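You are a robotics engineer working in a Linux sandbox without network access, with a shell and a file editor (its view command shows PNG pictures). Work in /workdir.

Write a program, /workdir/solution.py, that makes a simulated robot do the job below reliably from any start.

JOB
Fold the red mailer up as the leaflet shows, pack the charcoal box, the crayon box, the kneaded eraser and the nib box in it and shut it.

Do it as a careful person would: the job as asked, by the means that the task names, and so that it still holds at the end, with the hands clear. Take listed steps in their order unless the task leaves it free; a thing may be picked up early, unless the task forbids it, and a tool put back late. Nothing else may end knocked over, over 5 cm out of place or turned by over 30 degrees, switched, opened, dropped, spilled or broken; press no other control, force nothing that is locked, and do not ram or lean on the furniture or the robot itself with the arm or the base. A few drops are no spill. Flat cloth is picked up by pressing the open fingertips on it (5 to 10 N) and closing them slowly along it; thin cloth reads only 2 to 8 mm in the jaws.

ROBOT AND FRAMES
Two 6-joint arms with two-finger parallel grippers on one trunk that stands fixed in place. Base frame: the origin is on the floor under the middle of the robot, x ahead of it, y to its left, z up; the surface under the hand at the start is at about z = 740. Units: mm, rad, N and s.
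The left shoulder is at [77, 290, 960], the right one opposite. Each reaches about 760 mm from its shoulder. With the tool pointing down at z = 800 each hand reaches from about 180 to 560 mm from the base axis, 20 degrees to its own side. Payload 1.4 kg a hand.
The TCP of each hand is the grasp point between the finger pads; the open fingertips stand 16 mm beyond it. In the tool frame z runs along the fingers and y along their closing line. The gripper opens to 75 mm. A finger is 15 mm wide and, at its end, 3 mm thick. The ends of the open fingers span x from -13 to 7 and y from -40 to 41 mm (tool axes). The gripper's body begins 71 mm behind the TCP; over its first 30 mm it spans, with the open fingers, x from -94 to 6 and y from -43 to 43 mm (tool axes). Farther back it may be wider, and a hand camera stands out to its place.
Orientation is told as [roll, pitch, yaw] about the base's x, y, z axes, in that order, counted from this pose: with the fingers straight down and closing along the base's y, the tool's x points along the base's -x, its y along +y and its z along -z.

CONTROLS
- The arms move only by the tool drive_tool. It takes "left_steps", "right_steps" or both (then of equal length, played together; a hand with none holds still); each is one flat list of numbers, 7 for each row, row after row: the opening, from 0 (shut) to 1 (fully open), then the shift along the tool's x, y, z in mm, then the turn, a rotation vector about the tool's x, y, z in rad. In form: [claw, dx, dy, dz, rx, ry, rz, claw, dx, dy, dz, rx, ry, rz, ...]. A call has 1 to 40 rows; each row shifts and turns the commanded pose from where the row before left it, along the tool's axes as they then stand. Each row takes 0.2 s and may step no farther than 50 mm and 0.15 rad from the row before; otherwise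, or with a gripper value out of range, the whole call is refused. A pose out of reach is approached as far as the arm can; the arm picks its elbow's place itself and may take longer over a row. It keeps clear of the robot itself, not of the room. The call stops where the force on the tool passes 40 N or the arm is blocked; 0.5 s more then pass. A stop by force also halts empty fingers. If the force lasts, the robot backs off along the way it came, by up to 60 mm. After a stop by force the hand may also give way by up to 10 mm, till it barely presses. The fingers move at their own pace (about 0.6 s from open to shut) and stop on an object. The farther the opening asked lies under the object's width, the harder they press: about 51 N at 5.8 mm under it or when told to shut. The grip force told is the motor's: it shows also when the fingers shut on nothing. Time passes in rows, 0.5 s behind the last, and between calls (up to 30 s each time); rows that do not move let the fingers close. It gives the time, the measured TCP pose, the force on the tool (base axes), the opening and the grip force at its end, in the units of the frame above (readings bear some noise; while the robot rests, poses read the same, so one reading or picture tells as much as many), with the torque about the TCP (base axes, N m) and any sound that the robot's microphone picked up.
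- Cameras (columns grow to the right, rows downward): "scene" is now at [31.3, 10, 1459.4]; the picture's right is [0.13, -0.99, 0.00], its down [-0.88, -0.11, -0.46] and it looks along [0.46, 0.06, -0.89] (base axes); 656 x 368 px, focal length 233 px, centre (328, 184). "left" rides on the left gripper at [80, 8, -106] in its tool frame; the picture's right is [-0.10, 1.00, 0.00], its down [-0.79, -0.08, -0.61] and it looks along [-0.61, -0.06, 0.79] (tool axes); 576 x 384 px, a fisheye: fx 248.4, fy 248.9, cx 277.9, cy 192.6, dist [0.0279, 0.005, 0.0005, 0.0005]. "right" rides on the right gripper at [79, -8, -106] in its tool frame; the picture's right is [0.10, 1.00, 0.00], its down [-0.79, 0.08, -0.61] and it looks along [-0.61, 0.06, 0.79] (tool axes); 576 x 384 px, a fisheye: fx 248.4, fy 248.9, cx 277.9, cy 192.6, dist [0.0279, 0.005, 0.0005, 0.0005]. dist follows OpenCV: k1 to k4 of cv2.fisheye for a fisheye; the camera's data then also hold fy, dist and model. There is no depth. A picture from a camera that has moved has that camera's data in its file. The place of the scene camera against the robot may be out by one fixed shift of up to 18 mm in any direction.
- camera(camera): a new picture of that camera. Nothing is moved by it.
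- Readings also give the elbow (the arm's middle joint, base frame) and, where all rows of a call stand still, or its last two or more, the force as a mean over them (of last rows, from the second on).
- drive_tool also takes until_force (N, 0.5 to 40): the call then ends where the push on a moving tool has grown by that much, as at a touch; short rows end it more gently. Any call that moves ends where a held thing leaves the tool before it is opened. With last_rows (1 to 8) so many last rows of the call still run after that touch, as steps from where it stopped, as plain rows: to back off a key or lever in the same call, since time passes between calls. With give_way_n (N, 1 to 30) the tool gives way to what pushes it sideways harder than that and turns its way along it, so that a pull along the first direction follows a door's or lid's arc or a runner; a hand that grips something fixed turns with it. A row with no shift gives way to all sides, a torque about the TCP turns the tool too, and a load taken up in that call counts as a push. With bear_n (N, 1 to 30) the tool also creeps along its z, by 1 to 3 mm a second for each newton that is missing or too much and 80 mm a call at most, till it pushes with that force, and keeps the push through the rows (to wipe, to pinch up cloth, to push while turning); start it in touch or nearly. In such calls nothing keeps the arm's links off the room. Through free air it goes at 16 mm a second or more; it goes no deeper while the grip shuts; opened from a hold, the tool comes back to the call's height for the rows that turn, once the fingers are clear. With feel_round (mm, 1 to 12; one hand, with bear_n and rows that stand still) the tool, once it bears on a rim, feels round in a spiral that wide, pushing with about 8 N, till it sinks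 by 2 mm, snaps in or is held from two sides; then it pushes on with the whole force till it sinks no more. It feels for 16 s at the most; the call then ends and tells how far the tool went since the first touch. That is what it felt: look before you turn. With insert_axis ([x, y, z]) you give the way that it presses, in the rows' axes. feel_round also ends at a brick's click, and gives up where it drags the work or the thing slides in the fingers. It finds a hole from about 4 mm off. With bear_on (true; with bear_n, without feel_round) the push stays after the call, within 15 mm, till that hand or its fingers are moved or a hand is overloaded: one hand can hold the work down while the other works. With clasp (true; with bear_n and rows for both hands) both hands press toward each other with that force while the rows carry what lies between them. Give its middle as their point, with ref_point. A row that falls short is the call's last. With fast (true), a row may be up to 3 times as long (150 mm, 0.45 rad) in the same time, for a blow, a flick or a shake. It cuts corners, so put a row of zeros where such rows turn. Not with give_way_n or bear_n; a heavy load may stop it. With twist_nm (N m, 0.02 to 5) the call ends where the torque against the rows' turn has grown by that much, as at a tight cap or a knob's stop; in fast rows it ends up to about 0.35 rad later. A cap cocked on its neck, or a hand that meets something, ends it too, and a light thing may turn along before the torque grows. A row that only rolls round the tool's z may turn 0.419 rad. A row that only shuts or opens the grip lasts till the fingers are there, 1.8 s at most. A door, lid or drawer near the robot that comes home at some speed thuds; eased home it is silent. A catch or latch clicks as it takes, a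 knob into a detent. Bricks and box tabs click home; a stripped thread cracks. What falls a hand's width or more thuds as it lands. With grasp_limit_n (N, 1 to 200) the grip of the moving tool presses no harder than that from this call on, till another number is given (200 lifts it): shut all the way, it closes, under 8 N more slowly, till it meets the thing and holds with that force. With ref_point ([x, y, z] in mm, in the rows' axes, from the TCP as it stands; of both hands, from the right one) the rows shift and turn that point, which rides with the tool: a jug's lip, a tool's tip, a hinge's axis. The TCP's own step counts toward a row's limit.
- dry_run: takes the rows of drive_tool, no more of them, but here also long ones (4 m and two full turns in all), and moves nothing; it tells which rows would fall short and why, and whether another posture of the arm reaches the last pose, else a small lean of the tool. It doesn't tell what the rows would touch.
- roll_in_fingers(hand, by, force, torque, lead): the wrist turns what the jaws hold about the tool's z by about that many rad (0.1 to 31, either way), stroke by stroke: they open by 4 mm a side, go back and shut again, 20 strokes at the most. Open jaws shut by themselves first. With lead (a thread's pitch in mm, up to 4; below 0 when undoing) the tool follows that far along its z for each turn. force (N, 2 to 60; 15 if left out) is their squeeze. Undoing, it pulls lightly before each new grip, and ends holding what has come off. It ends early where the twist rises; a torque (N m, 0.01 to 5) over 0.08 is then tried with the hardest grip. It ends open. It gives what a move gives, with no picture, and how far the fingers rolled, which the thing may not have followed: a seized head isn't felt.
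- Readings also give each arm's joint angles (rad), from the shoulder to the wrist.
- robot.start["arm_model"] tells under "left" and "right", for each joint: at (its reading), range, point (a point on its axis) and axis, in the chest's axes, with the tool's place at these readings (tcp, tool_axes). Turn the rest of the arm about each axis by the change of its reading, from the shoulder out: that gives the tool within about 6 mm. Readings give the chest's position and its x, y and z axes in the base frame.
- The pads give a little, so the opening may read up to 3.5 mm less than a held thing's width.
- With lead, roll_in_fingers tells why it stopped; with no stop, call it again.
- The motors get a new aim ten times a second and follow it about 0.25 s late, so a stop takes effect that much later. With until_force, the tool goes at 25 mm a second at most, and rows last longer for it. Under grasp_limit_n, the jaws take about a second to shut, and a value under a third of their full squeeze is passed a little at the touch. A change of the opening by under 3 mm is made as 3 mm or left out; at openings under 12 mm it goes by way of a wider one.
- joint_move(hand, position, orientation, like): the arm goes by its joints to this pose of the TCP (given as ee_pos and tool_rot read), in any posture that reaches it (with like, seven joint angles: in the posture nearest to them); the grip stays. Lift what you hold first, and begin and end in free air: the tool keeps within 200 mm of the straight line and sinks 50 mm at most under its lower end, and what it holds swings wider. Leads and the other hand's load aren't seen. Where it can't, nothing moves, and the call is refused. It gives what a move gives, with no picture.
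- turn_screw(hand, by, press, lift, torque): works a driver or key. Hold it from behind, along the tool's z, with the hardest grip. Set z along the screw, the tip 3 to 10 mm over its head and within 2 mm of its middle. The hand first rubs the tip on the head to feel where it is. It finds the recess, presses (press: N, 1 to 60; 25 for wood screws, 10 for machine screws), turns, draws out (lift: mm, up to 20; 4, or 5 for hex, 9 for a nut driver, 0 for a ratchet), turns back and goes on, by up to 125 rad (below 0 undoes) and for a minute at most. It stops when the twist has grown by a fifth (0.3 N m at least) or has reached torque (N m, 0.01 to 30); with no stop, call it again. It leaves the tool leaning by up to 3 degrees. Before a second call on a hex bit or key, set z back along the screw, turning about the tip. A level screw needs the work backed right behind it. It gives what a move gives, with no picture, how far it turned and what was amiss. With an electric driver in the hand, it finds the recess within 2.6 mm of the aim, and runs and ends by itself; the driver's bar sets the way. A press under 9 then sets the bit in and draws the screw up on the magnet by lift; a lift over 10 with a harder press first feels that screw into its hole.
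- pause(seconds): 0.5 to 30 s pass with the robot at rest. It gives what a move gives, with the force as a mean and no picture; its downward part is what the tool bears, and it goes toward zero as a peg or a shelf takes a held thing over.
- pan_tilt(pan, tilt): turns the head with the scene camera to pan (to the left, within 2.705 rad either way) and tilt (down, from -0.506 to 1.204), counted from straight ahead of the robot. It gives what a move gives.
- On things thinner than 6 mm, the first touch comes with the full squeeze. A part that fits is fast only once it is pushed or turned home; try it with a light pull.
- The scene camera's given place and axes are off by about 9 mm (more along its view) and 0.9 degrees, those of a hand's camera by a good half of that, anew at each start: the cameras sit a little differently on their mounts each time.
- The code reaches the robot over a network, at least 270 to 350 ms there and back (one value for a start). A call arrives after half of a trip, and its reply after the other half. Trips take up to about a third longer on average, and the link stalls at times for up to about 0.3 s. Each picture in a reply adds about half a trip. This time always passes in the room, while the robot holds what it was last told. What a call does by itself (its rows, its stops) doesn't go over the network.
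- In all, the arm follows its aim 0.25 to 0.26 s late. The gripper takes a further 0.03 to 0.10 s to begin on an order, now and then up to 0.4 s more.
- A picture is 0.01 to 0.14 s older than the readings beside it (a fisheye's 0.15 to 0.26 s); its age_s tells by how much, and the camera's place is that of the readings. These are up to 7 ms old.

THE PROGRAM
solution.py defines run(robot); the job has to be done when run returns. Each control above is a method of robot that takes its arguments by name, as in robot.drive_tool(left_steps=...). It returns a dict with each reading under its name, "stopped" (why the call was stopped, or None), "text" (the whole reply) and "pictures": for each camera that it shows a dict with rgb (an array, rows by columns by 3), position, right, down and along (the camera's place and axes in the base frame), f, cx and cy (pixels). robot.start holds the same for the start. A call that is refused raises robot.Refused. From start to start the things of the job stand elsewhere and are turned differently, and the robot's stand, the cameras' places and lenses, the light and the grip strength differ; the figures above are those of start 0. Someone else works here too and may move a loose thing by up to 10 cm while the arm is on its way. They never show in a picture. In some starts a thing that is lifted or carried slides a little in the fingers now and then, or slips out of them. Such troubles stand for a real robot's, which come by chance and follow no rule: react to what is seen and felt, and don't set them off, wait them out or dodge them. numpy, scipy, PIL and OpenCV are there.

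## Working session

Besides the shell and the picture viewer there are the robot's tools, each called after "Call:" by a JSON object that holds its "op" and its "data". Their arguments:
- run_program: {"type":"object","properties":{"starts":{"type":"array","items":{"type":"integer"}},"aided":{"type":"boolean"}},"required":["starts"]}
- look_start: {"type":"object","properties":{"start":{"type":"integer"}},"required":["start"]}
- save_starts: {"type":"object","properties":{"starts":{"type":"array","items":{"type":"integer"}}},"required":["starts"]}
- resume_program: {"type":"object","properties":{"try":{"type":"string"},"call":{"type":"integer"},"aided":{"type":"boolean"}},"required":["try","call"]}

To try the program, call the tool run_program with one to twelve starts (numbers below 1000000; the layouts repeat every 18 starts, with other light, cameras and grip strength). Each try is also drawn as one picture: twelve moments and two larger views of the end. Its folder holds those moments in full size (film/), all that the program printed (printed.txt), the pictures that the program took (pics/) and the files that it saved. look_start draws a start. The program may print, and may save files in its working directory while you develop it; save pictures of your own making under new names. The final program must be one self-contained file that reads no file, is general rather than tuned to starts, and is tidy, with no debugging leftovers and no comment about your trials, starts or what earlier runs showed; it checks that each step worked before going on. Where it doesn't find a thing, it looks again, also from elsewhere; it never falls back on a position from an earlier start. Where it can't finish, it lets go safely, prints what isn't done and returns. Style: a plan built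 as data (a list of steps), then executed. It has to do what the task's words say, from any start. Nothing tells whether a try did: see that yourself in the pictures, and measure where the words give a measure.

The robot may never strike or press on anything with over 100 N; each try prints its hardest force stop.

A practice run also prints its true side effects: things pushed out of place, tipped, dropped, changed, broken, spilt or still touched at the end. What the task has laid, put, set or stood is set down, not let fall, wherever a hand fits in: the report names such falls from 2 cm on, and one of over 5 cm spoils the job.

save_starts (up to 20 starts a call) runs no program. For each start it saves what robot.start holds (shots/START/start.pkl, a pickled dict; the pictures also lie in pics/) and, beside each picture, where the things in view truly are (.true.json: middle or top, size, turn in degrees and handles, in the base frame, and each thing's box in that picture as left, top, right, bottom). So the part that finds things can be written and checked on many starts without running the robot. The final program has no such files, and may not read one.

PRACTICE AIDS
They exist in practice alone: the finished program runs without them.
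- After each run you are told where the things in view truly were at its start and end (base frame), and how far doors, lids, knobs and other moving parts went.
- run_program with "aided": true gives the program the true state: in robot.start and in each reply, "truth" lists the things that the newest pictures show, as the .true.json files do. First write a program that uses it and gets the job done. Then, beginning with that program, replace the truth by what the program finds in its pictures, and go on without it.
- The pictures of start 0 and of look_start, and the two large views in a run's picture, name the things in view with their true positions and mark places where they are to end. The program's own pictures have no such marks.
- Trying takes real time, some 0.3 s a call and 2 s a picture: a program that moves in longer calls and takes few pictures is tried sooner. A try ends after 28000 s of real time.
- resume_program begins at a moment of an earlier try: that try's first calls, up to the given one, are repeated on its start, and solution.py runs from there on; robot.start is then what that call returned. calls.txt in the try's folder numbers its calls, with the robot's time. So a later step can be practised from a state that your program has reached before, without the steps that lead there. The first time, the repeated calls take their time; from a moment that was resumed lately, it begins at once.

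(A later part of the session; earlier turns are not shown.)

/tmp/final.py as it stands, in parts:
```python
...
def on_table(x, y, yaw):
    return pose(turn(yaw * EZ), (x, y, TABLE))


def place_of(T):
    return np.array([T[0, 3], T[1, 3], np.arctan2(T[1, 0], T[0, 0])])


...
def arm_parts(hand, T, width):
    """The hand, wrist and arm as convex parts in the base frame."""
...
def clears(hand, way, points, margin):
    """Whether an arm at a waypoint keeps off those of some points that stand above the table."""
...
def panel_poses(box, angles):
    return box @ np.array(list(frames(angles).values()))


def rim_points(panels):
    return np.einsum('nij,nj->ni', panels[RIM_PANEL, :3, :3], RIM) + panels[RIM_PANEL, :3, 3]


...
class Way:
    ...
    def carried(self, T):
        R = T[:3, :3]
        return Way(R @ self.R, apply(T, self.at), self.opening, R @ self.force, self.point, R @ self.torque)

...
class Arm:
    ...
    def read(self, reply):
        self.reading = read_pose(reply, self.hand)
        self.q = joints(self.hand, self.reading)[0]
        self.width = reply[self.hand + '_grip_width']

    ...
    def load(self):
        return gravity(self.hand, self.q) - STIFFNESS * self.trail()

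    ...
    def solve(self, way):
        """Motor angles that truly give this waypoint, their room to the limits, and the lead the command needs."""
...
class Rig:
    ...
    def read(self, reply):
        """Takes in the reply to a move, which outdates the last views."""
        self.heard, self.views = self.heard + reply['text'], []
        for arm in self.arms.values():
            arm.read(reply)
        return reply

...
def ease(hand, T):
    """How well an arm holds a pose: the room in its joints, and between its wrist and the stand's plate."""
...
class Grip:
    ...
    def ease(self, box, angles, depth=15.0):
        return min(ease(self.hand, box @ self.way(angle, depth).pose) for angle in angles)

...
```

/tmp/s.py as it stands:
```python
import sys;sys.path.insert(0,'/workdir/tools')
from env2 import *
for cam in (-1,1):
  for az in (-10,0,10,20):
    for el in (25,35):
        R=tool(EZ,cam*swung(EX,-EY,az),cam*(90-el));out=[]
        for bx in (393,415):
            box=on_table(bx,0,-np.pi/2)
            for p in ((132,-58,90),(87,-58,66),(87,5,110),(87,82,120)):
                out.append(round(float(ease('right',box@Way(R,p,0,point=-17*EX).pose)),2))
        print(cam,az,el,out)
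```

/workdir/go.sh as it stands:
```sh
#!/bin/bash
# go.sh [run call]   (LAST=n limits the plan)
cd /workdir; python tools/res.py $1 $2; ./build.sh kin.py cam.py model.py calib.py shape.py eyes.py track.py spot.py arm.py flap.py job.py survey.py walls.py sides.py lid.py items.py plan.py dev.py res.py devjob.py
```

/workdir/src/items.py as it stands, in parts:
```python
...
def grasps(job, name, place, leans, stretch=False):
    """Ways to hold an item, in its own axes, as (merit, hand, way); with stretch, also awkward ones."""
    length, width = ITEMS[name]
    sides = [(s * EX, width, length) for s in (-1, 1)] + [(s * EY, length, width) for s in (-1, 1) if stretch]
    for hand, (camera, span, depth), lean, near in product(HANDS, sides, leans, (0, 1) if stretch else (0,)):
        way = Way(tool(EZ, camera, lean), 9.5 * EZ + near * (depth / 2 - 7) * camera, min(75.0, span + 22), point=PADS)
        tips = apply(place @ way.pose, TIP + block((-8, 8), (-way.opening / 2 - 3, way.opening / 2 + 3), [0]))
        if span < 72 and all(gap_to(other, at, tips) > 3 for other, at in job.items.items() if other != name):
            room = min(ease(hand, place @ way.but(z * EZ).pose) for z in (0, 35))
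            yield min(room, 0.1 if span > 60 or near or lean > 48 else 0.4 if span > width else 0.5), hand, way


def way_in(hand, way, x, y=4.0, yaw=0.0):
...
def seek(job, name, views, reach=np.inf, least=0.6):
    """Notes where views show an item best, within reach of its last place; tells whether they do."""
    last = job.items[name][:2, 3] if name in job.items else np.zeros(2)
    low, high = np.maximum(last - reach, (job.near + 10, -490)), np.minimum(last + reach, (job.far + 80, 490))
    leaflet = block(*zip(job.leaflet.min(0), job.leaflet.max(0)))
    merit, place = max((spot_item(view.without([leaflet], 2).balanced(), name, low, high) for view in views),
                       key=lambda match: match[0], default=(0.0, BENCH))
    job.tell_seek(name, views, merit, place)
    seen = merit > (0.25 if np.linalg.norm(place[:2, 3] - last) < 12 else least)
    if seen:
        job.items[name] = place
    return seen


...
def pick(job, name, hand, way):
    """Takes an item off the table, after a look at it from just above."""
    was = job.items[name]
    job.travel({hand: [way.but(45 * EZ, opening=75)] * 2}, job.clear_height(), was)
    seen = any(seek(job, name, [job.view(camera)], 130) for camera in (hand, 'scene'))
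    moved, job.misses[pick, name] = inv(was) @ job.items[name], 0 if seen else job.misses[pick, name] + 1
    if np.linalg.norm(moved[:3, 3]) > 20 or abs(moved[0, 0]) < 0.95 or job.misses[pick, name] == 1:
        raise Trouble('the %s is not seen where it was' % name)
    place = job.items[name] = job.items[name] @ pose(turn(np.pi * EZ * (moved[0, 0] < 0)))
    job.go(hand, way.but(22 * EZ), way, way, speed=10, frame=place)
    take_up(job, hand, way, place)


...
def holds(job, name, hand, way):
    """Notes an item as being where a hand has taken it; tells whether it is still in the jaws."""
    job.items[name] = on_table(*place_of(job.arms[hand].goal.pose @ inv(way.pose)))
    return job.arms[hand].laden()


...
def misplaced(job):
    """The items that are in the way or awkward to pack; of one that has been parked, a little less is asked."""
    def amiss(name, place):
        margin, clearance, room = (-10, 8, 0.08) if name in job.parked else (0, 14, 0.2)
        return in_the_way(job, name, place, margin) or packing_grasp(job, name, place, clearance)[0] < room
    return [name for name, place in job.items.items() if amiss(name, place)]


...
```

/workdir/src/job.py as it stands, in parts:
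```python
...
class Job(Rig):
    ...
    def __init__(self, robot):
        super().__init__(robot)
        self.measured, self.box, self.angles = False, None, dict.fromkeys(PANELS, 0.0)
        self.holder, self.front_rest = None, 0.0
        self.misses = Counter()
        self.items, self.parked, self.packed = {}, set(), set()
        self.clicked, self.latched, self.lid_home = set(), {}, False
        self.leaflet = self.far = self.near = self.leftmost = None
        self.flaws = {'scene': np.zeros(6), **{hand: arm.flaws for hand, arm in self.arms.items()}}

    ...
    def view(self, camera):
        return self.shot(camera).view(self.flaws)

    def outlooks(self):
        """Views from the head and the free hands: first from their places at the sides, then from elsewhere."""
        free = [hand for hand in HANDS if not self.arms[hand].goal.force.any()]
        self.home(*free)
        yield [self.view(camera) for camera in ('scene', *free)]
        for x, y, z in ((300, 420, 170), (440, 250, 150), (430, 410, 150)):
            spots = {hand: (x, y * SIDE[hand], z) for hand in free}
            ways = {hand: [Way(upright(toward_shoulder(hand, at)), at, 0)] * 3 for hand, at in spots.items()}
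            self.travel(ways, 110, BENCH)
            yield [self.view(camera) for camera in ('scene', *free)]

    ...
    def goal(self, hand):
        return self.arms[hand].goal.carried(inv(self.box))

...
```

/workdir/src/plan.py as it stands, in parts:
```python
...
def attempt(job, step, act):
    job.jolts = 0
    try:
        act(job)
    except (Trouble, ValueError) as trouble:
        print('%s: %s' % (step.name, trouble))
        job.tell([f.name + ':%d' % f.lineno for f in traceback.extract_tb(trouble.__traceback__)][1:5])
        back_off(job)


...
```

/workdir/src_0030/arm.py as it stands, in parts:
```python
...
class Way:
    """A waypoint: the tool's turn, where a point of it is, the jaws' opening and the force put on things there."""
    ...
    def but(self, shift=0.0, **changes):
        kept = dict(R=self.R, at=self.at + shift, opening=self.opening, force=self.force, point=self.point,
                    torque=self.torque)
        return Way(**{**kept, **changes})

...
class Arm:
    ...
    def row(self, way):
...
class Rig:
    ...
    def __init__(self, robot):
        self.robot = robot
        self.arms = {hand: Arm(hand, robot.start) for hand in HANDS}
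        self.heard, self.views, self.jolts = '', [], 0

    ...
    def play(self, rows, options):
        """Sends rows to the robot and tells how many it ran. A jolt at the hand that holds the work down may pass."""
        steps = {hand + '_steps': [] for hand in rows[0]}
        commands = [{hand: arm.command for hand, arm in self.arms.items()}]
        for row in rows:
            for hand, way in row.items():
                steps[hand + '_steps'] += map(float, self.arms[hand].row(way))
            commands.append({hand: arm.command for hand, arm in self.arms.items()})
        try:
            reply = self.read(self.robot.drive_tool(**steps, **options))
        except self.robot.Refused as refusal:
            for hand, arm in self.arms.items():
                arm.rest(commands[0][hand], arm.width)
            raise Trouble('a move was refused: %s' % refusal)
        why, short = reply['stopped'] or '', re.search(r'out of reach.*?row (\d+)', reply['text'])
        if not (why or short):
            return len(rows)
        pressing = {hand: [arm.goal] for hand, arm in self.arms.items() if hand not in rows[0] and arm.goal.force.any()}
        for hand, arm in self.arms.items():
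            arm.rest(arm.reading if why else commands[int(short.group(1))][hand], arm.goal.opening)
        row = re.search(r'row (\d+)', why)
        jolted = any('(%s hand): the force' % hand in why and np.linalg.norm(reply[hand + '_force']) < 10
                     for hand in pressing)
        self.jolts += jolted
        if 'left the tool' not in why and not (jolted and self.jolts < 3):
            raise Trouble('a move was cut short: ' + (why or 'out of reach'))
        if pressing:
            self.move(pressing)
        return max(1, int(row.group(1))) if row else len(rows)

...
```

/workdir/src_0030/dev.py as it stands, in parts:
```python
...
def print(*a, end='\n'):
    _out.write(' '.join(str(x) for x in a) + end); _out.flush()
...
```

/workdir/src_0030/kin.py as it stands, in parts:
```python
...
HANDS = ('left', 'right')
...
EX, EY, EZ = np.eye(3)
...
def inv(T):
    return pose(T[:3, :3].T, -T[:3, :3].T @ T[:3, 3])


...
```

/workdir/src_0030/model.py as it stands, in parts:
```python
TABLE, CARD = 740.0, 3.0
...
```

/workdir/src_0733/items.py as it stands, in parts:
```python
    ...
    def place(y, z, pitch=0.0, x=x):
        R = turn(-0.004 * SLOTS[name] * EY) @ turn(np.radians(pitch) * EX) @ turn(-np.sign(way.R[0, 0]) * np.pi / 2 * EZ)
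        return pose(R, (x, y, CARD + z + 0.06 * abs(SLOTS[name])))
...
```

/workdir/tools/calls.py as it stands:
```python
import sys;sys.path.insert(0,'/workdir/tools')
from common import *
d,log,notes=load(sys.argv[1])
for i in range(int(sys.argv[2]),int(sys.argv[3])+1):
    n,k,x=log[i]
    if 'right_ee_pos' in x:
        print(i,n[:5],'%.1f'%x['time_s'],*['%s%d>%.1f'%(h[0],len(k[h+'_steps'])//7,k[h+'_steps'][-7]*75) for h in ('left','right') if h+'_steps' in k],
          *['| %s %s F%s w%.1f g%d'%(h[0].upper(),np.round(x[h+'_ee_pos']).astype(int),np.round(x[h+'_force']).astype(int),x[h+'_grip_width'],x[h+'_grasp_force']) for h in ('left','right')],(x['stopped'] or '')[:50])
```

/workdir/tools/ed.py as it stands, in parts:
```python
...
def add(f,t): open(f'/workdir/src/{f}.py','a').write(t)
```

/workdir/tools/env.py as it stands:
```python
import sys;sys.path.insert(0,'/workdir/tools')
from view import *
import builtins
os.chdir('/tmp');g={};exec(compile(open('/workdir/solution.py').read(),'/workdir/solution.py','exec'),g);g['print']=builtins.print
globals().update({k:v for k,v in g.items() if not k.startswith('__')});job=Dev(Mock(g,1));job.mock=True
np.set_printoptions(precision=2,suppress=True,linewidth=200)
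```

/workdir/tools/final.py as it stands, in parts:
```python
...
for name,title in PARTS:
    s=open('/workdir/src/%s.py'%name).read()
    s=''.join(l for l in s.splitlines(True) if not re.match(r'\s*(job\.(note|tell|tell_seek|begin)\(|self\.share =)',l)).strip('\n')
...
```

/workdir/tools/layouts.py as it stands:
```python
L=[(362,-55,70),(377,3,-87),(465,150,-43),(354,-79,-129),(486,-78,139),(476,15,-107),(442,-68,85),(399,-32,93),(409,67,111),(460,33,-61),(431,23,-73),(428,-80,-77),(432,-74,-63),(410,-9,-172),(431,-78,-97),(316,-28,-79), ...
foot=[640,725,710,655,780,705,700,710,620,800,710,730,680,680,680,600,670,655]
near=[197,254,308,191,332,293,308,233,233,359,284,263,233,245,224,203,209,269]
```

View /workdir/pics/t.png

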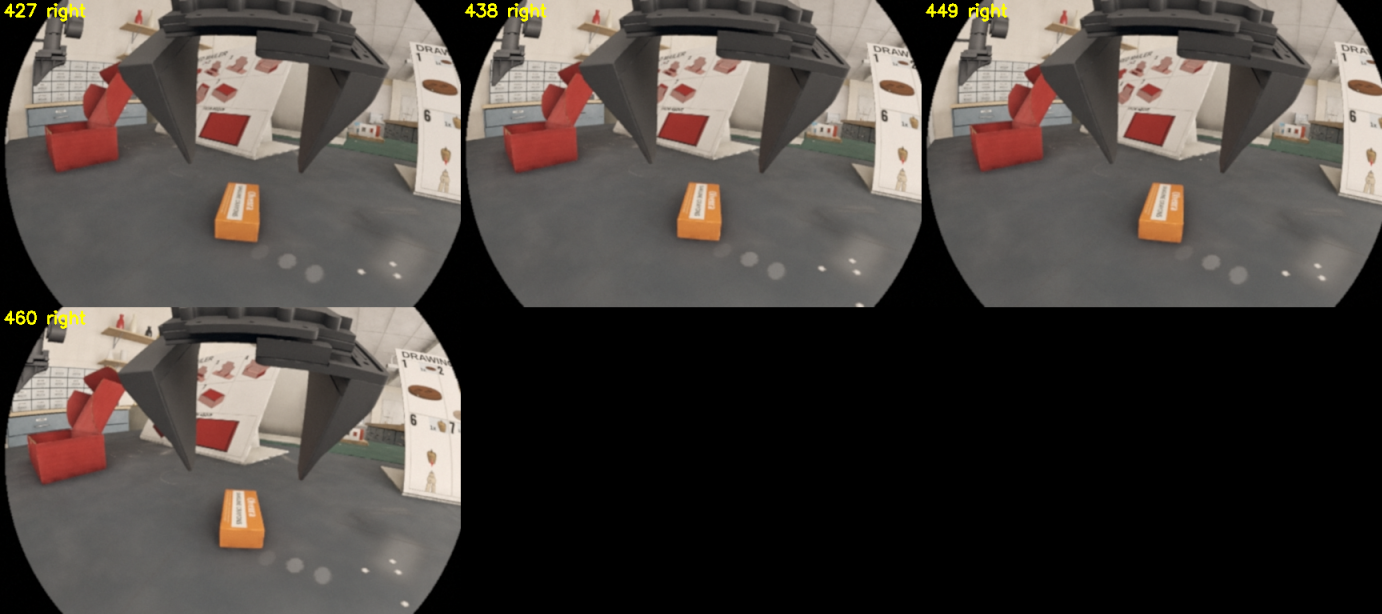

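```bash
cd /workdir && cat tools/itemdata.py | head -20; cat > /tmp/a.py <<'E'
import sys;sys.path.insert(0,'/workdir/tools')
from env import *
import pickle
def restore(run,n):
    S=pickle.load(open('/workdir/runs/%s/states.pkl'%run,'rb'));st=pickle.loads(S[max(k for k in S if k<=n)])
    for h,d in st.pop('arms').items(): d['goal']=Way(*d['goal']);job.arms[h].__dict__.update(d)
    job.__dict__.update(st)
if __name__=='__main__':
    for n in (420,426,428,437,439,448,450,459,461):
        restore('104_start66',n);print(n,place_of(job.items['crayon box']))
    restore('104_start58',88)
    print({k:place_of(v) for k,v in job.items.items()},misplaced(job),job.far,job.near)
    obstacles = np.vstack([rim_points(panel_poses(job.box, job.angles)), job.leaflet])
    for n in (88,92):
        restore('104_start58',n)
        name='kneaded eraser';place=job.items[name];print(n,place_of(place))
        for merit,hand,way in grasps(job,name,place,(0,20,35,45,51,56,60),True):
            if merit>-0.1: print(hand,round(merit,3),way.R[:,2],way.at,way.opening,clears(hand,way.carried(place),obstacles,4),round(job.arms[hand].solve(way.carried(place))[1],3), round(min(np.vstack(arm_parts(hand,way.carried(place).pose,way.opening))[:,2])-TABLE,1))
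E
python /tmp/a.py
```

```text
import sys;sys.path.insert(0,'/workdir/tools')
from common import *
use(globals(),'kin','cam','model','calib','shape','eyes','track','spot')
from layouts import foot,near
def mk(s,fl):
    S=Shot.__new__(Shot);S.__dict__.update(s);S.picture=dict(s['picture'],rgb=cv2.imdecode(s['picture']['rgb'],1));return S.view(fl)
if __name__=='__main__':
  D=[]
  for d in sorted(sum([glob.glob('/workdir/runs/%s_start*'%r) for r in sys.argv[1:]],[])):
    sh,lk,fl,off=pickle.load(open(d+'/shots.pkl','rb'));log,_=pickle.load(open(d+'/log.pkl','rb'));st=int(d.split('start')[1])
    ends=[n for n,nv,*_ in lk if nv==3];ends=ends[:1]+ends[3:4]+ends[-6:-5]
    for n,s in sh:
        if n<58 or n>=len(log): continue
        above=s['name']!='scene' and s['states'][s['name']][2]>72 and log[n-1][0]=='drive_tool' and any('grasp_limit_n' in l[1] and l[1]['grasp_limit_n']==8 for l in log[n:n+5])
        if not(above or n==58 or any(e-3<n<=e for e in ends)): continue
        T={t['name']:off@on_table(*t['centre'][:2],np.radians(t['yaw'])) for t in log[n][2].get('truth',[]) if t['name'] in ITEMS and t['centre'][2]<749.5}
        if above and T:
            v=mk(s,fl);k=min(T,key=lambda k:np.linalg.norm(v.pixels(T[k][None,:3,3])[0]-(278,130)));T={k:T[k]}
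        D.append((d[-11:],n,'above' if above else 'scene' if s['name']=='scene' else 'home',s,fl,T,near[st%18],foot[st%18]))
  pickle.dump(D,open('/tmp/items.pkl','wb'));print(len(D),Counter(x[2] for x in D))
420 [ 455.   -349.     -2.69]
426 [ 453.   -351.     -2.62]
428 [ 470.   -339.     -2.62]
437 [ 452.   -351.     -2.64]
439 [ 469.   -340.     -2.62]
448 [ 454.  -350.    -2.6]
450 [ 471.   -338.     -2.62]
459 [ 454.   -349.     -2.71]
461 [ 470.   -340.     -2.62]
{'kneaded eraser': array([654.  ,  50.  ,  -1.57]), 'nib box': array([ 543.  , -360.  ,    0.77]), 'charcoal box': array([605.  , 221.  ,   0.03]), 'crayon box': array([ 404.  , -434.  ,   -2.72])} ['kneaded eraser'] 816.0 344.0
88 [654.    50.    -1.57]
left -0.067 [-0.    0.57 -0.82] [ 0.  -9.   9.5] 64.0 True -0.127 2.5
left 0.08 [-0.    0.71 -0.71] [0.  0.  9.5] 64.0 True 0.012 2.4
left 0.1 [-0.    0.71 -0.71] [ 0.  -9.   9.5] 64.0 True 0.051 2.4
left 0.1 [-0.    0.78 -0.63] [0.  0.  9.5] 64.0 True 0.108 2.5
left 0.1 [-0.    0.78 -0.63] [ 0.  -9.   9.5] 64.0 True 0.147 2.5
left 0.1 [-0.    0.83 -0.56] [0.  0.  9.5] 64.0 True 0.18 -7.4
left 0.1 [-0.    0.83 -0.56] [ 0.  -9.   9.5] 64.0 True 0.219 -7.4
left 0.1 [-0.    0.87 -0.5 ] [0.  0.  9.5] 64.0 True 0.231 -17.9
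left 0.1 [-0.    0.87 -0.5 ] [ 0.  -9.   9.5] 64.0 True 0.27 -17.9
right -0.091 [-0.    0.78 -0.63] [0.  0.  9.5] 64.0 True -0.05 2.5
right -0.056 [-0.    0.78 -0.63] [ 0.  -9.   9.5] 64.0 True -0.017 2.5
right -0.02 [-0.    0.83 -0.56] [0.  0.  9.5] 64.0 True 0.016 -7.4
right 0.015 [-0.    0.83 -0.56] [ 0.  -9.   9.5] 64.0 True 0.05 -7.4
right 0.029 [-0.    0.87 -0.5 ] [0.  0.  9.5] 64.0 True 0.064 -17.9
right 0.065 [-0.    0.87 -0.5 ] [ 0.  -9.   9.5] 64.0 True 0.098 -17.9
92 [668.   48.   -1.5]
left -0.008 [-0.    0.71 -0.71] [0.  0.  9.5] 64.0 True -0.073 2.4
left 0.03 [-0.    0.71 -0.71] [ 0.  -9.   9.5] 64.0 True -0.036 2.4
left 0.092 [-0.    0.78 -0.63] [0.  0.  9.5] 64.0 True 0.019 2.5
left 0.1 [-0.    0.78 -0.63] [ 0.  -9.   9.5] 64.0 True 0.057 2.5
left 0.1 [-0.    0.83 -0.56] [0.  0.  9.5] 64.0 True 0.089 -7.4
left 0.1 [-0.    0.83 -0.56] [ 0.  -9.   9.5] 64.0 True 0.127 -7.4
left 0.1 [-0.    0.87 -0.5 ] [0.  0.  9.5] 64.0 True 0.139 -17.9
left 0.1 [-0.    0.87 -0.5 ] [ 0.  -9.   9.5] 64.0 True 0.176 -17.9
right -0.075 [-0.    0.78 -0.63] [ 0.  -9.   9.5] 64.0 True -0.035 2.5
right -0.04 [-0.    0.83 -0.56] [0.  0.  9.5] 64.0 True -0.003 -7.4
right -0.002 [-0.    0.83 -0.56] [ 0.  -9.   9.5] 64.0 True 0.033 -7.4
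right 0.011 [-0.    0.87 -0.5 ] [0.  0.  9.5] 64.0 True 0.046 -17.9
right 0.048 [-0.    0.87 -0.5 ] [ 0.  -9.   9.5] 64.0 True 0.083 -17.9
```

```bash
cd /workdir && cp -r src src_0300 && cat tools/ed.py && cat > /tmp/e.py <<'E'
import sys;sys.path.insert(0,'/workdir/tools')
def sub(f,a,b):
    p='/workdir/src/%s.py'%f;s=open(p).read();assert s.count(a)==1,(f,a,s.count(a));open(p,'w').write(s.replace(a,b))
sub('arm',"self.heard, self.views, self.jolts = '', [], 0","self.heard, self.views, self.jolts, self.slips = '', [], 0, 0")
sub('arm','''        """Sends rows to the robot and tells how many it ran. A jolt at the hand that holds the work down may pass."""''',
 '''        """Sends rows to the robot and tells how many are done. A slip, or a jolt at the pressing hand, may pass."""''')
sub('arm','''        row = re.search(r'row (\\d+)', why)
''','''        row, slipped = re.search(r'row (\\d+)', why), 'left the tool' in why
''')
sub('arm','''        self.jolts += jolted
        if 'left the tool' not in why and not (jolted and self.jolts < 3):
''','''        self.jolts, self.slips = self.jolts + jolted, self.slips + slipped
        if not (slipped and self.slips < 20 or jolted and self.jolts < 3):
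''')
sub('arm',"return max(1, int(row.group(1))) if row else len(rows)","return min(int(row.group(1)) if row else len(rows), len(rows) - 1)")
sub('plan',"job.jolts = 0","job.jolts = job.slips = 0")
sub('job',"free = [hand for hand in HANDS if not self.arms[hand].goal.force.any()]","free = [hand for hand in HANDS if hand != self.holder and not self.arms[hand].goal.force.any()]")
sub('job',"self.items, self.parked, self.packed = {}, set(), set()","self.items, self.seen_close, self.parked, self.packed = {}, set(), set(), set()")
sub('items','''    seen = merit > (0.25 if np.linalg.norm(place[:2, 3] - last) < 12 else least)
    if seen:
''','''    unmoved = np.linalg.norm(place[:2, 3] - last) < (30 if name in job.seen_close else 12)
    seen = merit > (0.25 if unmoved else least)
    if seen and not (unmoved and name in job.seen_close):
''')
sub('items','''    seen = any(seek(job, name, [job.view(camera)], 130) for camera in (hand, 'scene'))
''','''    job.seen_close.discard(name)
    if seek(job, name, [job.view(hand)], 130):
        job.seen_close.add(name)
    seen = name in job.seen_close or seek(job, name, [job.view('scene')], 130)
''')
sub('items','''    job.items[name] = on_table(*place_of(job.arms[hand].goal.pose @ inv(way.pose)))
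''','''    job.items[name] = on_table(*place_of(job.arms[hand].goal.pose @ inv(way.pose)))
    job.seen_close.discard(name)
''')
sub('items','''            room = min(ease(hand, place @ way.but(z * EZ).pose) for z in (0, 35))
''','''            room = min(ease(hand, place @ way.but(z * EZ).pose) for z in (0, 35))
            if stretch:
                room = min(room, job.arms[hand].solve(way.carried(place))[1] + 0.02)
''')
E
python /tmp/e.py; python tools/calls.py 104/72 299 304 | cut -c1-330; cat src/walls.py
```

```text
def sub(f,a,b,n=1):
    p=f'/workdir/src/{f}.py';s=open(p).read();assert a in s,(f,a);open(p,'w').write(s.replace(a,b) if n==0 else s.replace(a,b,n))
def cut(f,a,b,new=''):
    p=f'/workdir/src/{f}.py';s=open(p).read();i=s.index(a);j=s.index(b,i+1) if b else len(s);open(p,'w').write(s[:i]+new+s[j:])
def add(f,t): open(f'/workdir/src/{f}.py','a').write(t)
299 drive 851.0 l4>0.0 | L [358  74 780] F[ 0 -2  8] w2.6 g51 | R [395 -97 778] F[0 0 3] w8.6 g43 
300 drive 854.5 r13>8.5 | L [359  74 780] F[ 0  1 14] w2.6 g51 | R [395 -97 777] F[-5 -3  9] w8.6 g42 
301 drive 859.7 r27>9.2 | L [359  72 781] F[ 0 -1  0] w2.6 g50 | R [388 -97 765] F[0 0 1] w9.3 g4 stopped in row 18 (right hand): the held thing lef
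302 drive 862.0 l4>0.0 | L [359  72 781] F[0 1 2] w2.6 g51 | R [388 -97 765] F[0 0 0] w9.3 g3 stopped in row 4 (right hand): the held thing left
303 drive 864.8 r9>9.2 | L [360  72 782] F[ 0 -1 -1] w2.6 g51 | R [391 -98 765] F[-2 -1  1] w9.3 g4 
304 drive 871.2 r27>7.8 | L [362  72 781] F[ 0 -1 -1] w2.6 g51 | R [400 -97 780] F[-4 -2  8] w9.0 g31 
LIFTED = 9.0


def pry(job, grip):
    """Tips a flat flap up by its edge while the other finger bears on the card beyond its crease."""
    hand, way, wide, shut = grip.hand, grip.prying, grip.length + 22, grip.length - 3
    job.misses[pry, grip] += 1
    job.travel({hand: [way(86.5, wide).but(50 * EZ), way(86.5, wide).but(10 * EZ)]}, 50)
    job.go(hand, way(86.5, wide).but(-3 * EZ), way(86.5, wide, 22, -300), speed=3)
    job.go(hand, *[way(86.5, shut, 22, -300, 7)] * 2, grasp_limit_n=19)
    job.note('closed', hand)
    job.go(hand, *[way(angle, shut, 22, min(160, 12 * (angle - 90)), 7)
                   for angle in (*range(88, 112, 2), 120, 127)], speed=3)
    job.note('pry', hand)
    job.bent(grip.name, 42)
    last = job.goal(hand).but(opening=70)
    job.go(hand, last, last.free(), last.free(10 * EZ), last.free(60 * EZ, R=grip.tool(100)), speed=10,
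           grasp_limit_n=200)


def take(job, grip):
    """Slips one finger under a flap that stands a little off the table and pinches it; tells how deep."""
    hand, R = grip.hand, grip.tool(PINCH_ANGLE)
    edge = grip.hinge + grip.length * grip.along(job.angles[grip.name])
    depth = min(24.0, (edge[2] - 4.5) / grip.along(PINCH_ANGLE)[2] + 2)

    def way(shift, opening):
        return Way(R, edge + (depth - 2) * R[:, 2] + shift, opening, point=fingertip(R, grip.out, opening))
    above = [way(22 * grip.out + 50 * EZ, 22), way(22 * grip.out + 8 * EZ, 22)]
    under = [way(22 * grip.out, 22), way(-3 * grip.out, 22), *[way(-3 * grip.out + EZ, 9)] * 3, *[way(3 * EZ, 0)] * 3]
    job.misses[take, grip] += 1
    job.travel({hand: above}, 50)
    job.go(hand, *under, *[grip.way(PINCH_ANGLE, depth)] * 2, speed=4)
    job.note('taken', hand, 'scene')
    if not pinched(job, hand):
        raise Trouble('the flap was missed')
    return depth


def cost(job, grip, room, act):
    """What speaks against a grip: little room, the hand's lean, and how often it has failed."""
    if room <= 0.03:
        return np.inf
    return (0.25 / room) ** 2 + grip.lean / (12 if act is pry else 75) + job.misses[act, grip]


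def best_grip(job, name, act, hands=HANDS, box=None):
    """The cost of the best grip to pry or to take a flap with, and that grip."""
    def room(grip):
        return min(0.4, job.room(grip.hand, grip.ways_to_pry() if act is pry else grip.ways_to_take(), box))
    return min(((cost(job, g, room(g), act), g) for g in grips(name) if g.hand in hands), key=lambda option: option[0])


def carries(job, poses):
    """The cheapest way to slide the flat blank through poses, flap by flap: its cost, first grip and first stretch."""
    best = [(np.inf, None)] * (len(poses) - 1) + [(0.0, None)]
    for i, name in product(range(len(poses) - 2, -1, -1), SPOTS):
        lifting = 0 if job.angles[name] >= LIFTED else SPOTS[name][2] + best_grip(job, name, pry, box=poses[i])[0] / 4
        for grip in grips(name) if lifting < np.inf else ():
            least = min(0.4, job.room(grip.hand, grip.ways_to_take(), poses[i]))
            for j in range(i + 1, len(poses)):
                least = least > 0.03 and min(least, job.room(grip.hand, grip.ways_to_slide(), poses[j]))
                if least < 0.03:
                    break
                total = best[j][0] + 1 + lifting + cost(job, grip, least, take)
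                best[i] = min(best[i], (total, (grip, poses[i + 1:j + 1])), key=lambda plan: plan[0])
    return best[0]


def best_carry(job):
    goal = job.sideways()
    nearer = pose(None, -50 * EX) @ goal
    routes = slide(job.box, goal), slide(job.box, goal, 1.0), slide(job.box, nearer) + slide(nearer, goal)
    return cheapest(carries(job, [job.box] + route) for route in routes)


def slide_round(job):
    """Lifts a flap of the flat blank, or, with that done, slides the blank by it as far as is best."""
    grip, path = best_carry(job)
    if job.angles[grip.name] < LIFTED:
        lift_edge(job, grip.name)
    else:
        depth = take(job, grip)
        held = grip.way(SLIDE_ANGLE, depth, press=1, torque=100)
        path = [box @ pose(None, 10 * grip.out) for box in path]
        job.move({grip.hand: [held.carried(box) for box in [job.box] + path]}, 14)
        job.box, job.misses[take, grip] = path[-1], 0
        job.note('slid', grip.hand, 'scene')
        job.bent(grip.name, SLIDE_ANGLE)
        let_go(job, grip, SLIDE_ANGLE - 8, depth, 52)
        job.box = job.box @ pose(None, -10 * grip.out)
    job.look(grip.name)


def pinched(job, hand):
    return 1.0 < job.arms[hand].width < 5.0


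def let_go(job, grip, angle, depth, opening=30.0):
    job.go(grip.hand, grip.way(angle, depth), *[grip.way(angle, depth, opening)] * 2, speed=8)
    job.go(grip.hand, grip.way(angle, -35, opening))


def pinch(job, grip, depth, height=90.0):
    """Takes a flap that stands clear of the table."""
    angle = job.angles[grip.name]
    job.travel({grip.hand: [grip.way(angle, -30, 32), grip.way(angle, -5, 32)]}, height)
    job.go(grip.hand, grip.way(angle, depth, 32), *[grip.way(angle, depth)] * 3, speed=7)


def lift_edge(job, name):
    pry(job, cheapest([best_grip(job, name, pry)]))


def press_flat(job, name):
    """Presses a bent flap down again, with one fingertip on each side of its crease."""
    ways = [(g, Way(g.tool(90), g.hinge + 3 * g.out + EZ, 56, -18 * EZ, CORNER)) for g in grips(name)]
    hand, way = cheapest((cost(job, g, job.room(g.hand, [way, way.free(60 * EZ)]), press_flat), (g.hand, way))
                         for g, way in ways)
    job.travel({hand: [way.free(60 * EZ), way.free(28 * EZ)]}, 60)
    job.go(hand, way.free(-3 * EZ), *[way] * 15, speed=4)
    job.note('flat', hand, hand, 'scene')
    job.angles[name] = 15
    job.let_up(hand)


def hold_floor(job, y):
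    """Presses the floor down with the right hand, which hops there if it is pressing elsewhere."""
    R = tool(swung(-EY, EZ, 43), -EX, 15)
    way, last = Way(R, (0, y, CARD), 14, -20 * EZ, fingertip(R, -EZ, 14, 2.5)), job.goal('right')
    if last.force.any():
        job.go('right', last.free(), last.free(8 * EZ), way.free(8 * EZ), speed=8)
    else:
        job.travel({'right': [way.free(70 * EZ), way.free(10 * EZ)]}, 90 + job.angles['floor'])
    job.go('right', way.free(-3 * EZ), way, speed=4)


def draw_back_up(job):
    """Draws the lid up by its flap, taut, so that it is the back wall's crease that gives."""
    def way(grip, angle, depth, share=0.0, opening=0.0):
        T = frames({'back': angle, 'lid': 5 * share})['lid'] @ pose(None, -CARD / 2 * EZ)
        tuck = np.interp(angle, (0, 20, 50, 100), (PINCH_ANGLE, 26, 16, -28)) - 5 * share
        return grip.way(tuck, depth, opening).carried(T).but(force=5 * share * swung(EY, EZ, angle + 22))

    def room(grip):
        raised = [ease('left', job.box @ way(grip, angle, 15).pose) for angle in (50, 96)]
        return min(0.4, job.room('left', grip.ways_to_take()), *raised)
    grip = cheapest((cost(job, g, room(g), take) + abs(g.hinge[0]) / 200, g) for g in grips('tuck') if g.hand == 'left')
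    hold_floor(job, 0)
    depth = take(job, grip)
    job.go('left', *[way(grip, angle, depth, min(1, angle / 20)) for angle in range(12, 97, 12)], speed=12)
    job.note('drawn', 'left', 'scene')
    if not pinched(job, 'left'):
        raise Trouble('the lid slipped out of the fingers')
    job.go('left', way(grip, 85, depth, 0.7), way(grip, 70, depth, 0.4), way(grip, 52, depth), speed=14)
    hold_floor(job, -33)
    job.go('left', *[way(grip, 52, depth, opening=40)] * 2, way(grip, 52, -30, opening=40),
           way(grip, 25, -40, opening=40), speed=14)
    job.angles.update(back=52, tuck=3)
    job.look('back', 'tuck')


def lid_point(angle, radius, x=0.0):
    """A point on the outer face of the back wall and lid while they stand in one plane."""
    return np.array([x, 51.6, CARD / 2]) + radius * swung(EY, EZ, angle) - CARD / 2 * swung(EY, EZ, angle + 90)


def raise_back(job):
    """Pushes the back wall far over from behind, low down, so that it springs back to upright."""
    def way(angle, radius, slope, share=1.0):
        R = tool(swung(EY, EZ, slope), -EX, 15)
        return Way(R, lid_point(angle, radius), 0, share * 210 / radius * swung(EY, EZ, angle + 90),
                   fingertip(R, -EY, 0, 2.5))
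    if job.angles['back'] < 25:
        draw_back_up(job)
    else:
        hold_floor(job, -33)
    job.travel({'left': [way(8, 170, 42, 0)]}, 50)
    job.go('left', way(13, 80, 42, 0), way(20, 46, 42, 0), way(35, 41, 42, 0), speed=14)
    job.note('under', 'left', 'scene')
    job.go('left', way(55, 42, 42, 0), way(72, 44, 42, 0.3), way(90, 45, 46, 0.8), way(110, 47, 52, 1.2), speed=6)
    job.note('110', 'left', 'scene')
    job.go('left', way(126, 48, 56, 1.6), way(142, 48, 60, 2.2), way(160, 47, 64, 3.2), speed=6)
    job.robot.pause(seconds=12)
    job.note('164', 'left')
    job.bent('back', 146)
    job.go('left', way(145, 47, 60, 0.7), way(125, 47, 54, 0.3), way(100, 46, 50, 0), way(70, 45, 45, 0),
           way(35, 90, 45, 0), speed=10)
    job.let_up('right', 80 * swung(-EY, EZ, 50))


def raise_front(job):
    grip = cheapest([best_grip(job, 'front', take, ['right'])])
    depth = take(job, grip)
    job.go(grip.hand, *[grip.way(angle, depth, press=2, torque=200) for angle in (60, 80, 97)], speed=6)
    job.robot.pause(seconds=4)
    job.note('97', grip.hand, grip.hand, 'scene')
    job.go(grip.hand, grip.way(76, depth), speed=6)
    job.bent('front', 100)
    let_go(job, grip, 52, depth)
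```

```bash
cd /workdir && ./go.sh && python tools/final.py /tmp/final.py && (for l in 4 0; do timeout 500 python tools/check.py $l 2>&1 | tail -4 & done; wait)
```

```text
unused set()
undefined set()
twice set()
2141 lines; over 120: 0 over 132: []
no doc []
238 card right row 0/4 8 body front ['pack', 'bring_in']
244 LID right row 3/4 0 body tuck ['shut_lid', 'shut']
245 LID right row 6/24 0 f-2 tuck ['shut_lid', 'shut']
ok 254 calls 831 s
234 card right row 0/4 8 body front ['pack', 'bring_in']
240 LID right row 3/4 0 body tuck ['shut_lid', 'shut']
241 LID right row 6/24 0 f-2 tuck ['shut_lid', 'shut']
ok 250 calls 842 s
```

Call:
{"op": "run_program", "data": {"starts": [58,72,60,62,64,67,73,74,75,76,77,78]}}

```text
start 58: the program ran to its end; ended at 1295 s after 443 calls; force stops 1, the hardest at 40 N; side effects: none; picture: runs/105_start58/film.png
truly, at the start (base frame, mm): red mailer middle [486.0, -78.0, 741.0], turned 139.0 degrees; charcoal box middle [588.0, 147.0, 748.0], turned -32.0 degrees; red mailer inside top [484.0, -81.0, 743.0], turned 139.0 degrees; crayon box middle [408.0, -434.0, 748.0], turned -154.0 degrees; kneaded eraser middle [657.0, 52.0, 748.0], turned -87.0 degrees; nib box middle [548.0, -340.0, 748.0], turned 42.0 degrees; red mailer tuck flap middle [339.0, -250.0, 741.0], turned to -0.0 degrees (shut 90.0, open 0.0); red mailer left lid wing middle [466.0, -265.0, 741.0], turned to 0.0 degrees (shut 90.0, open 0.0); red mailer lid middle [386.0, -195.0, 741.0], turned to -0.0 degrees (shut 90.0, open 0.0); bent leg middle [459.0, -783.0, 751.0], turned -95.0 degrees
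truly, at the end (base frame, mm): red mailer right wall top middle [405.0, -98.0, 794.0], turned to 91.1 degrees (shut 90.0, open 0.0); red mailer left wall top middle [413.0, 92.0, 794.0], turned to 94.6 degrees (shut 90.0, open 0.0); red mailer right outer wall middle [405.0, -101.0, 768.0], turned to 89.5 degrees (shut 90.0, open 0.0); red mailer right inner wall middle [405.0, -94.0, 769.0], turned to 88.1 degrees (shut 90.0, open 0.0); red mailer right lid wing middle [406.0, -90.0, 773.0], turned to 88.8 degrees (shut 90.0, open 0.0); red mailer left outer wall middle [413.0, 96.0, 768.0], turned to 89.5 degrees (shut 90.0, open 0.0); red mailer left inner wall middle [413.0, 88.0, 768.0], turned to 84.6 degrees (shut 90.0, open 0.0); red mailer left lid wing middle [413.0, 83.0, 773.0], turned to 94.2 degrees (shut 90.0, open 0.0); red mailer lid middle [409.0, -3.0, 792.0], turned to 91.1 degrees (shut 90.0, open 0.0); red mailer front wall middle [357.0, -1.0, 768.0], turned to 89.1 degrees (shut 90.0, open 0.0); red mailer tuck flap middle [360.0, -1.0, 767.0], turned to 88.4 degrees (shut 90.0, open 0.0); red mailer back wall middle [460.0, -5.0, 768.0], turned to 91.4 degrees (shut 90.0, open 0.0)
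truly, parts that move: red mailer tuck flap turns from 90 (shut) to 0 (open) degrees: -0 at the start, -23 to 142.2 on the way, 88.4 at the end; red mailer left lid wing turns from 90 (shut) to 0 (open) degrees: 0 at the start, 0 to 162.7 on the way, 94.2 at the end; red mailer lid turns from 90 (shut) to 0 (open) degrees: -0 at the start, -64.7 to 91.3 on the way, 91.1 at the end; red mailer right lid wing turns from 90 (shut) to 0 (open) degrees: 0 at the start, 0 to 150.9 on the way, 88.8 at the end; red mailer left back ear turns from 90 (shut) to 0 (open) degrees: 0 at the start, -27.9 to 144.3 on the way, 90 at the end; red mailer back wall turns from 90 (shut) to 0 (open) degrees: -0 at the start, -0.1 to 146.7 on the way, 91.4 at the end; red mailer right back ear turns from 90 (shut) to 0 (open) degrees: 0 at the start, -27.9 to 140.1 on the way, 89.4 at the end; red mailer right inner wall turns from 90 (shut) to 0 (open) degrees: -0 at the start, -0 to 111.4 on the way, 88.1 at the end

start 72: the program ran to its end; ended at 1299 s after 459 calls; force stops 0; side effects: none; picture: runs/105_start72/film.png
truly, at the start (base frame, mm): red mailer middle [362.0, -55.0, 741.0], turned 70.0 degrees; charcoal box middle [250.0, 348.0, 748.0], turned -70.0 degrees; red mailer inside top [358.0, -53.0, 743.0], turned 70.0 degrees; crayon box middle [448.0, -322.0, 748.0], turned 61.0 degrees; kneaded eraser middle [336.0, 211.0, 748.0], turned 171.0 degrees; nib box middle [585.0, -184.0, 748.0], turned 41.0 degrees; red mailer right back ear middle [330.0, 82.0, 741.0], turned to 0.0 degrees (shut 90.0, open 0.0); red mailer right lid wing middle [253.0, 99.0, 741.0], turned to 0.0 degrees (shut 90.0, open 0.0); red mailer right wall top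 middle [415.0, 91.0, 741.0], turned to -0.0 degrees (shut 90.0, open 0.0); red mailer right outer wall middle [405.0, 63.0, 741.0], turned to -0.0 degrees (shut 90.0, open 0.0); red mailer right inner wall middle [425.0, 118.0, 741.0], turned to -0.0 degrees (shut 90.0, open 0.0); red mailer lid middle [217.0, -1.0, 741.0], turned to -0.0 degrees (shut 90.0, open 0.0); red mailer back wall middle [288.0, -28.0, 741.0], turned to -0.0 degrees (shut 90.0, open 0.0); red mailer left back ear middle [249.0, -138.0, 741.0], turned to 0.0 degrees (shut 90.0, open 0.0); red mailer left lid wing middle [180.0, -101.0, 741.0], turned to 0.0 degrees (shut 90.0, open 0.0); red mailer tuck flap middle [149.0, 24.0, 741.0], turned to -0.0 degrees (shut 90.0, open 0.0)
truly, at the end (base frame, mm): red mailer right wall top middle [397.0, -97.0, 794.0], turned to 94.7 degrees (shut 90.0, open 0.0); red mailer left wall top middle [409.0, 93.0, 794.0], turned to 94.6 degrees (shut 90.0, open 0.0); red mailer right outer wall middle [396.0, -100.0, 768.0], turned to 89.5 degrees (shut 90.0, open 0.0); red mailer right inner wall middle [397.0, -93.0, 768.0], turned to 84.5 degrees (shut 90.0, open 0.0); red mailer right lid wing middle [398.0, -89.0, 773.0], turned to 91.2 degrees (shut 90.0, open 0.0); red mailer left outer wall middle [409.0, 96.0, 768.0], turned to 89.5 degrees (shut 90.0, open 0.0); red mailer left inner wall middle [408.0, 89.0, 768.0], turned to 84.6 degrees (shut 90.0, open 0.0); red mailer left lid wing middle [409.0, 84.0, 773.0], turned to 93.1 degrees (shut 90.0, open 0.0); red mailer lid middle [403.0, -2.0, 792.0], turned to 91.2 degrees (shut 90.0, open 0.0); red mailer front wall middle [351.0, 1.0, 768.0], turned to 89.2 degrees (shut 90.0, open 0.0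); red mailer tuck flap middle [354.0, 1.0, 767.0], turned to 88.3 degrees (shut 90.0, open 0.0); red mailer back wall middle [453.0, -5.0, 768.0], turned to 91.2 degrees (shut 90.0, open 0.0); straight arm middle [439.0, -621.0, 747.0], turned -84.0 degrees; bent leg middle [309.0, -683.0, 751.0], turned -95.0 degrees
truly, parts that move: red mailer right back ear turns from 90 (shut) to 0 (open) degrees: 0 at the start, -32.7 to 141 on the way, 89.4 at the end; red mailer right lid wing turns from 90 (shut) to 0 (open) degrees: 0 at the start, 0 to 157.9 on the way, 91.2 at the end; red mailer right wall top turns from 90 (shut) to 0 (open) degrees: -0 at the start, -0 to 98.1 on the way, 94.7 at the end; red mailer right outer wall turns from 90 (shut) to 0 (open) degrees: -0 at the start, -0 to 90.5 on the way, 89.5 at the end; red mailer right inner wall turns from 90 (shut) to 0 (open) degrees: -0 at the start, -0 to 111.1 on the way, 84.5 at the end; red mailer lid turns from 90 (shut) to 0 (open) degrees: -0 at the start, -60.2 to 91.4 on the way, 91.2 at the end; red mailer back wall turns from 90 (shut) to 0 (open) degrees: -0 at the start, -0 to 147.9 on the way, 91.2 at the end; red mailer left back ear turns from 90 (shut) to 0 (open) degrees: 0 at the start, -32.7 to 141.2 on the way, 89.4 at the end

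start 60: the program ran to its end; ended at 1155 s after 409 calls; force stops 0; side effects: none; picture: runs/105_start60/film.png
truly, at the start (base frame, mm): red mailer middle [442.0, -68.0, 741.0], turned 85.0 degrees; charcoal box middle [572.0, 246.0, 748.0], turned -21.0 degrees; red mailer inside top [438.0, -68.0, 743.0], turned 85.0 degrees; crayon box middle [498.0, -438.0, 748.0], turned 165.0 degrees; kneaded eraser middle [582.0, 108.0, 748.0], turned 13.0 degrees; nib box middle [353.0, -383.0, 748.0], turned 92.0 degrees; red mailer left back ear middle [355.0, -178.0, 741.0], turned to 0.0 degrees (shut 90.0, open 0.0); red mailer left lid wing middle [278.0, -159.0, 741.0], turned to 0.0 degrees (shut 90.0, open 0.0); red mailer left inner wall middle [425.0, -251.0, 741.0], turned to 0.0 degrees (shut 90.0, open 0.0); red mailer left wall top middle [428.0, -222.0, 741.0], turned to -0.0 degrees (shut 90.0, open 0.0); red mailer left outer wall middle [430.0, -193.0, 741.0], turned to -0.0 degrees (shut 90.0, open 0.0); red mailer lid middle [288.0, -54.0, 741.0], turned to -0.0 degrees (shut 90.0, open 0.0); red mailer back wall middle [364.0, -61.0, 741.0], turned to -0.0 degrees (shut 90.0, open 0.0); red mailer left front ear middle [507.0, -192.0, 741.0], turned to -0.0 degrees (shut 90.0, open 0.0); red mailer tuck flap middle [216.0, -47.0, 741.0], turned to -0.0 degrees (shut 90.0, open 0.0); red mailer front wall middle [519.0, -75.0, 741.0], turned to 0.0 degrees (shut 90.0, open 0.0)
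truly, at the end (base frame, mm): red mailer right wall top middle [400.0, -107.0, 794.0], turned to 94.4 degrees (shut 90.0, open 0.0); red mailer left wall top middle [409.0, 83.0, 794.0], turned to 94.8 degrees (shut 90.0, open 0.0); red mailer right outer wall middle [399.0, -110.0, 768.0], turned to 89.5 degrees (shut 90.0, open 0.0); red mailer right inner wall middle [400.0, -103.0, 768.0], turned to 84.9 degrees (shut 90.0, open 0.0); red mailer right lid wing middle [401.0, -99.0, 773.0], turned to 89.5 degrees (shut 90.0, open 0.0); red mailer left outer wall middle [409.0, 86.0, 768.0], turned to 89.5 degrees (shut 90.0, open 0.0); red mailer left inner wall middle [409.0, 79.0, 768.0], turned to 84.4 degrees (shut 90.0, open 0.0); red mailer left lid wing middle [409.0, 74.0, 773.0], turned to 93.8 degrees (shut 90.0, open 0.0); red mailer lid middle [405.0, -12.0, 792.0], turned to 91.4 degrees (shut 90.0, open 0.0); red mailer front wall middle [352.0, -9.0, 768.0], turned to 89.3 degrees (shut 90.0, open 0.0); red mailer tuck flap middle [355.0, -10.0, 767.0], turned to 88.1 degrees (shut 90.0, open 0.0); red mailer back wall middle [455.0, -14.0, 768.0], turned to 91.2 degrees (shut 90.0, open 0.0)
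truly, parts that move: red mailer left back ear turns from 90 (shut) to 0 (open) degrees: 0 at the start, -27.9 to 143.7 on the way, 89.4 at the end; red mailer left lid wing turns from 90 (shut) to 0 (open) degrees: 0 at the start, 0 to 161.8 on the way, 93.8 at the end; red mailer left inner wall turns from 90 (shut) to 0 (open) degrees: 0 at the start, -0.1 to 111.7 on the way, 84.4 at the end; red mailer left wall top turns from 90 (shut) to 0 (open) degrees: -0 at the start, -0.1 to 95.6 on the way, 94.8 at the end; red mailer left outer wall turns from 90 (shut) to 0 (open) degrees: -0 at the start, -0.8 to 90.5 on the way, 89.5 at the end; red mailer lid turns from 90 (shut) to 0 (open) degrees: -0 at the start, -58.2 to 91.5 on the way, 91.4 at the end; red mailer back wall turns from 90 (shut) to 0 (open) degrees: -0 at the start, -0 to 146.8 on the way, 91.2 at the end; red mailer left front ear turns from 90 (shut) to 0 (open) degrees: -0 at the start, -0 to 141.1 on the way, 89.4 at the end

start 62: the program ran to its end; ended at 1336 s after 456 calls; force stops 0; side effects: none; picture: runs/105_start62/film.png
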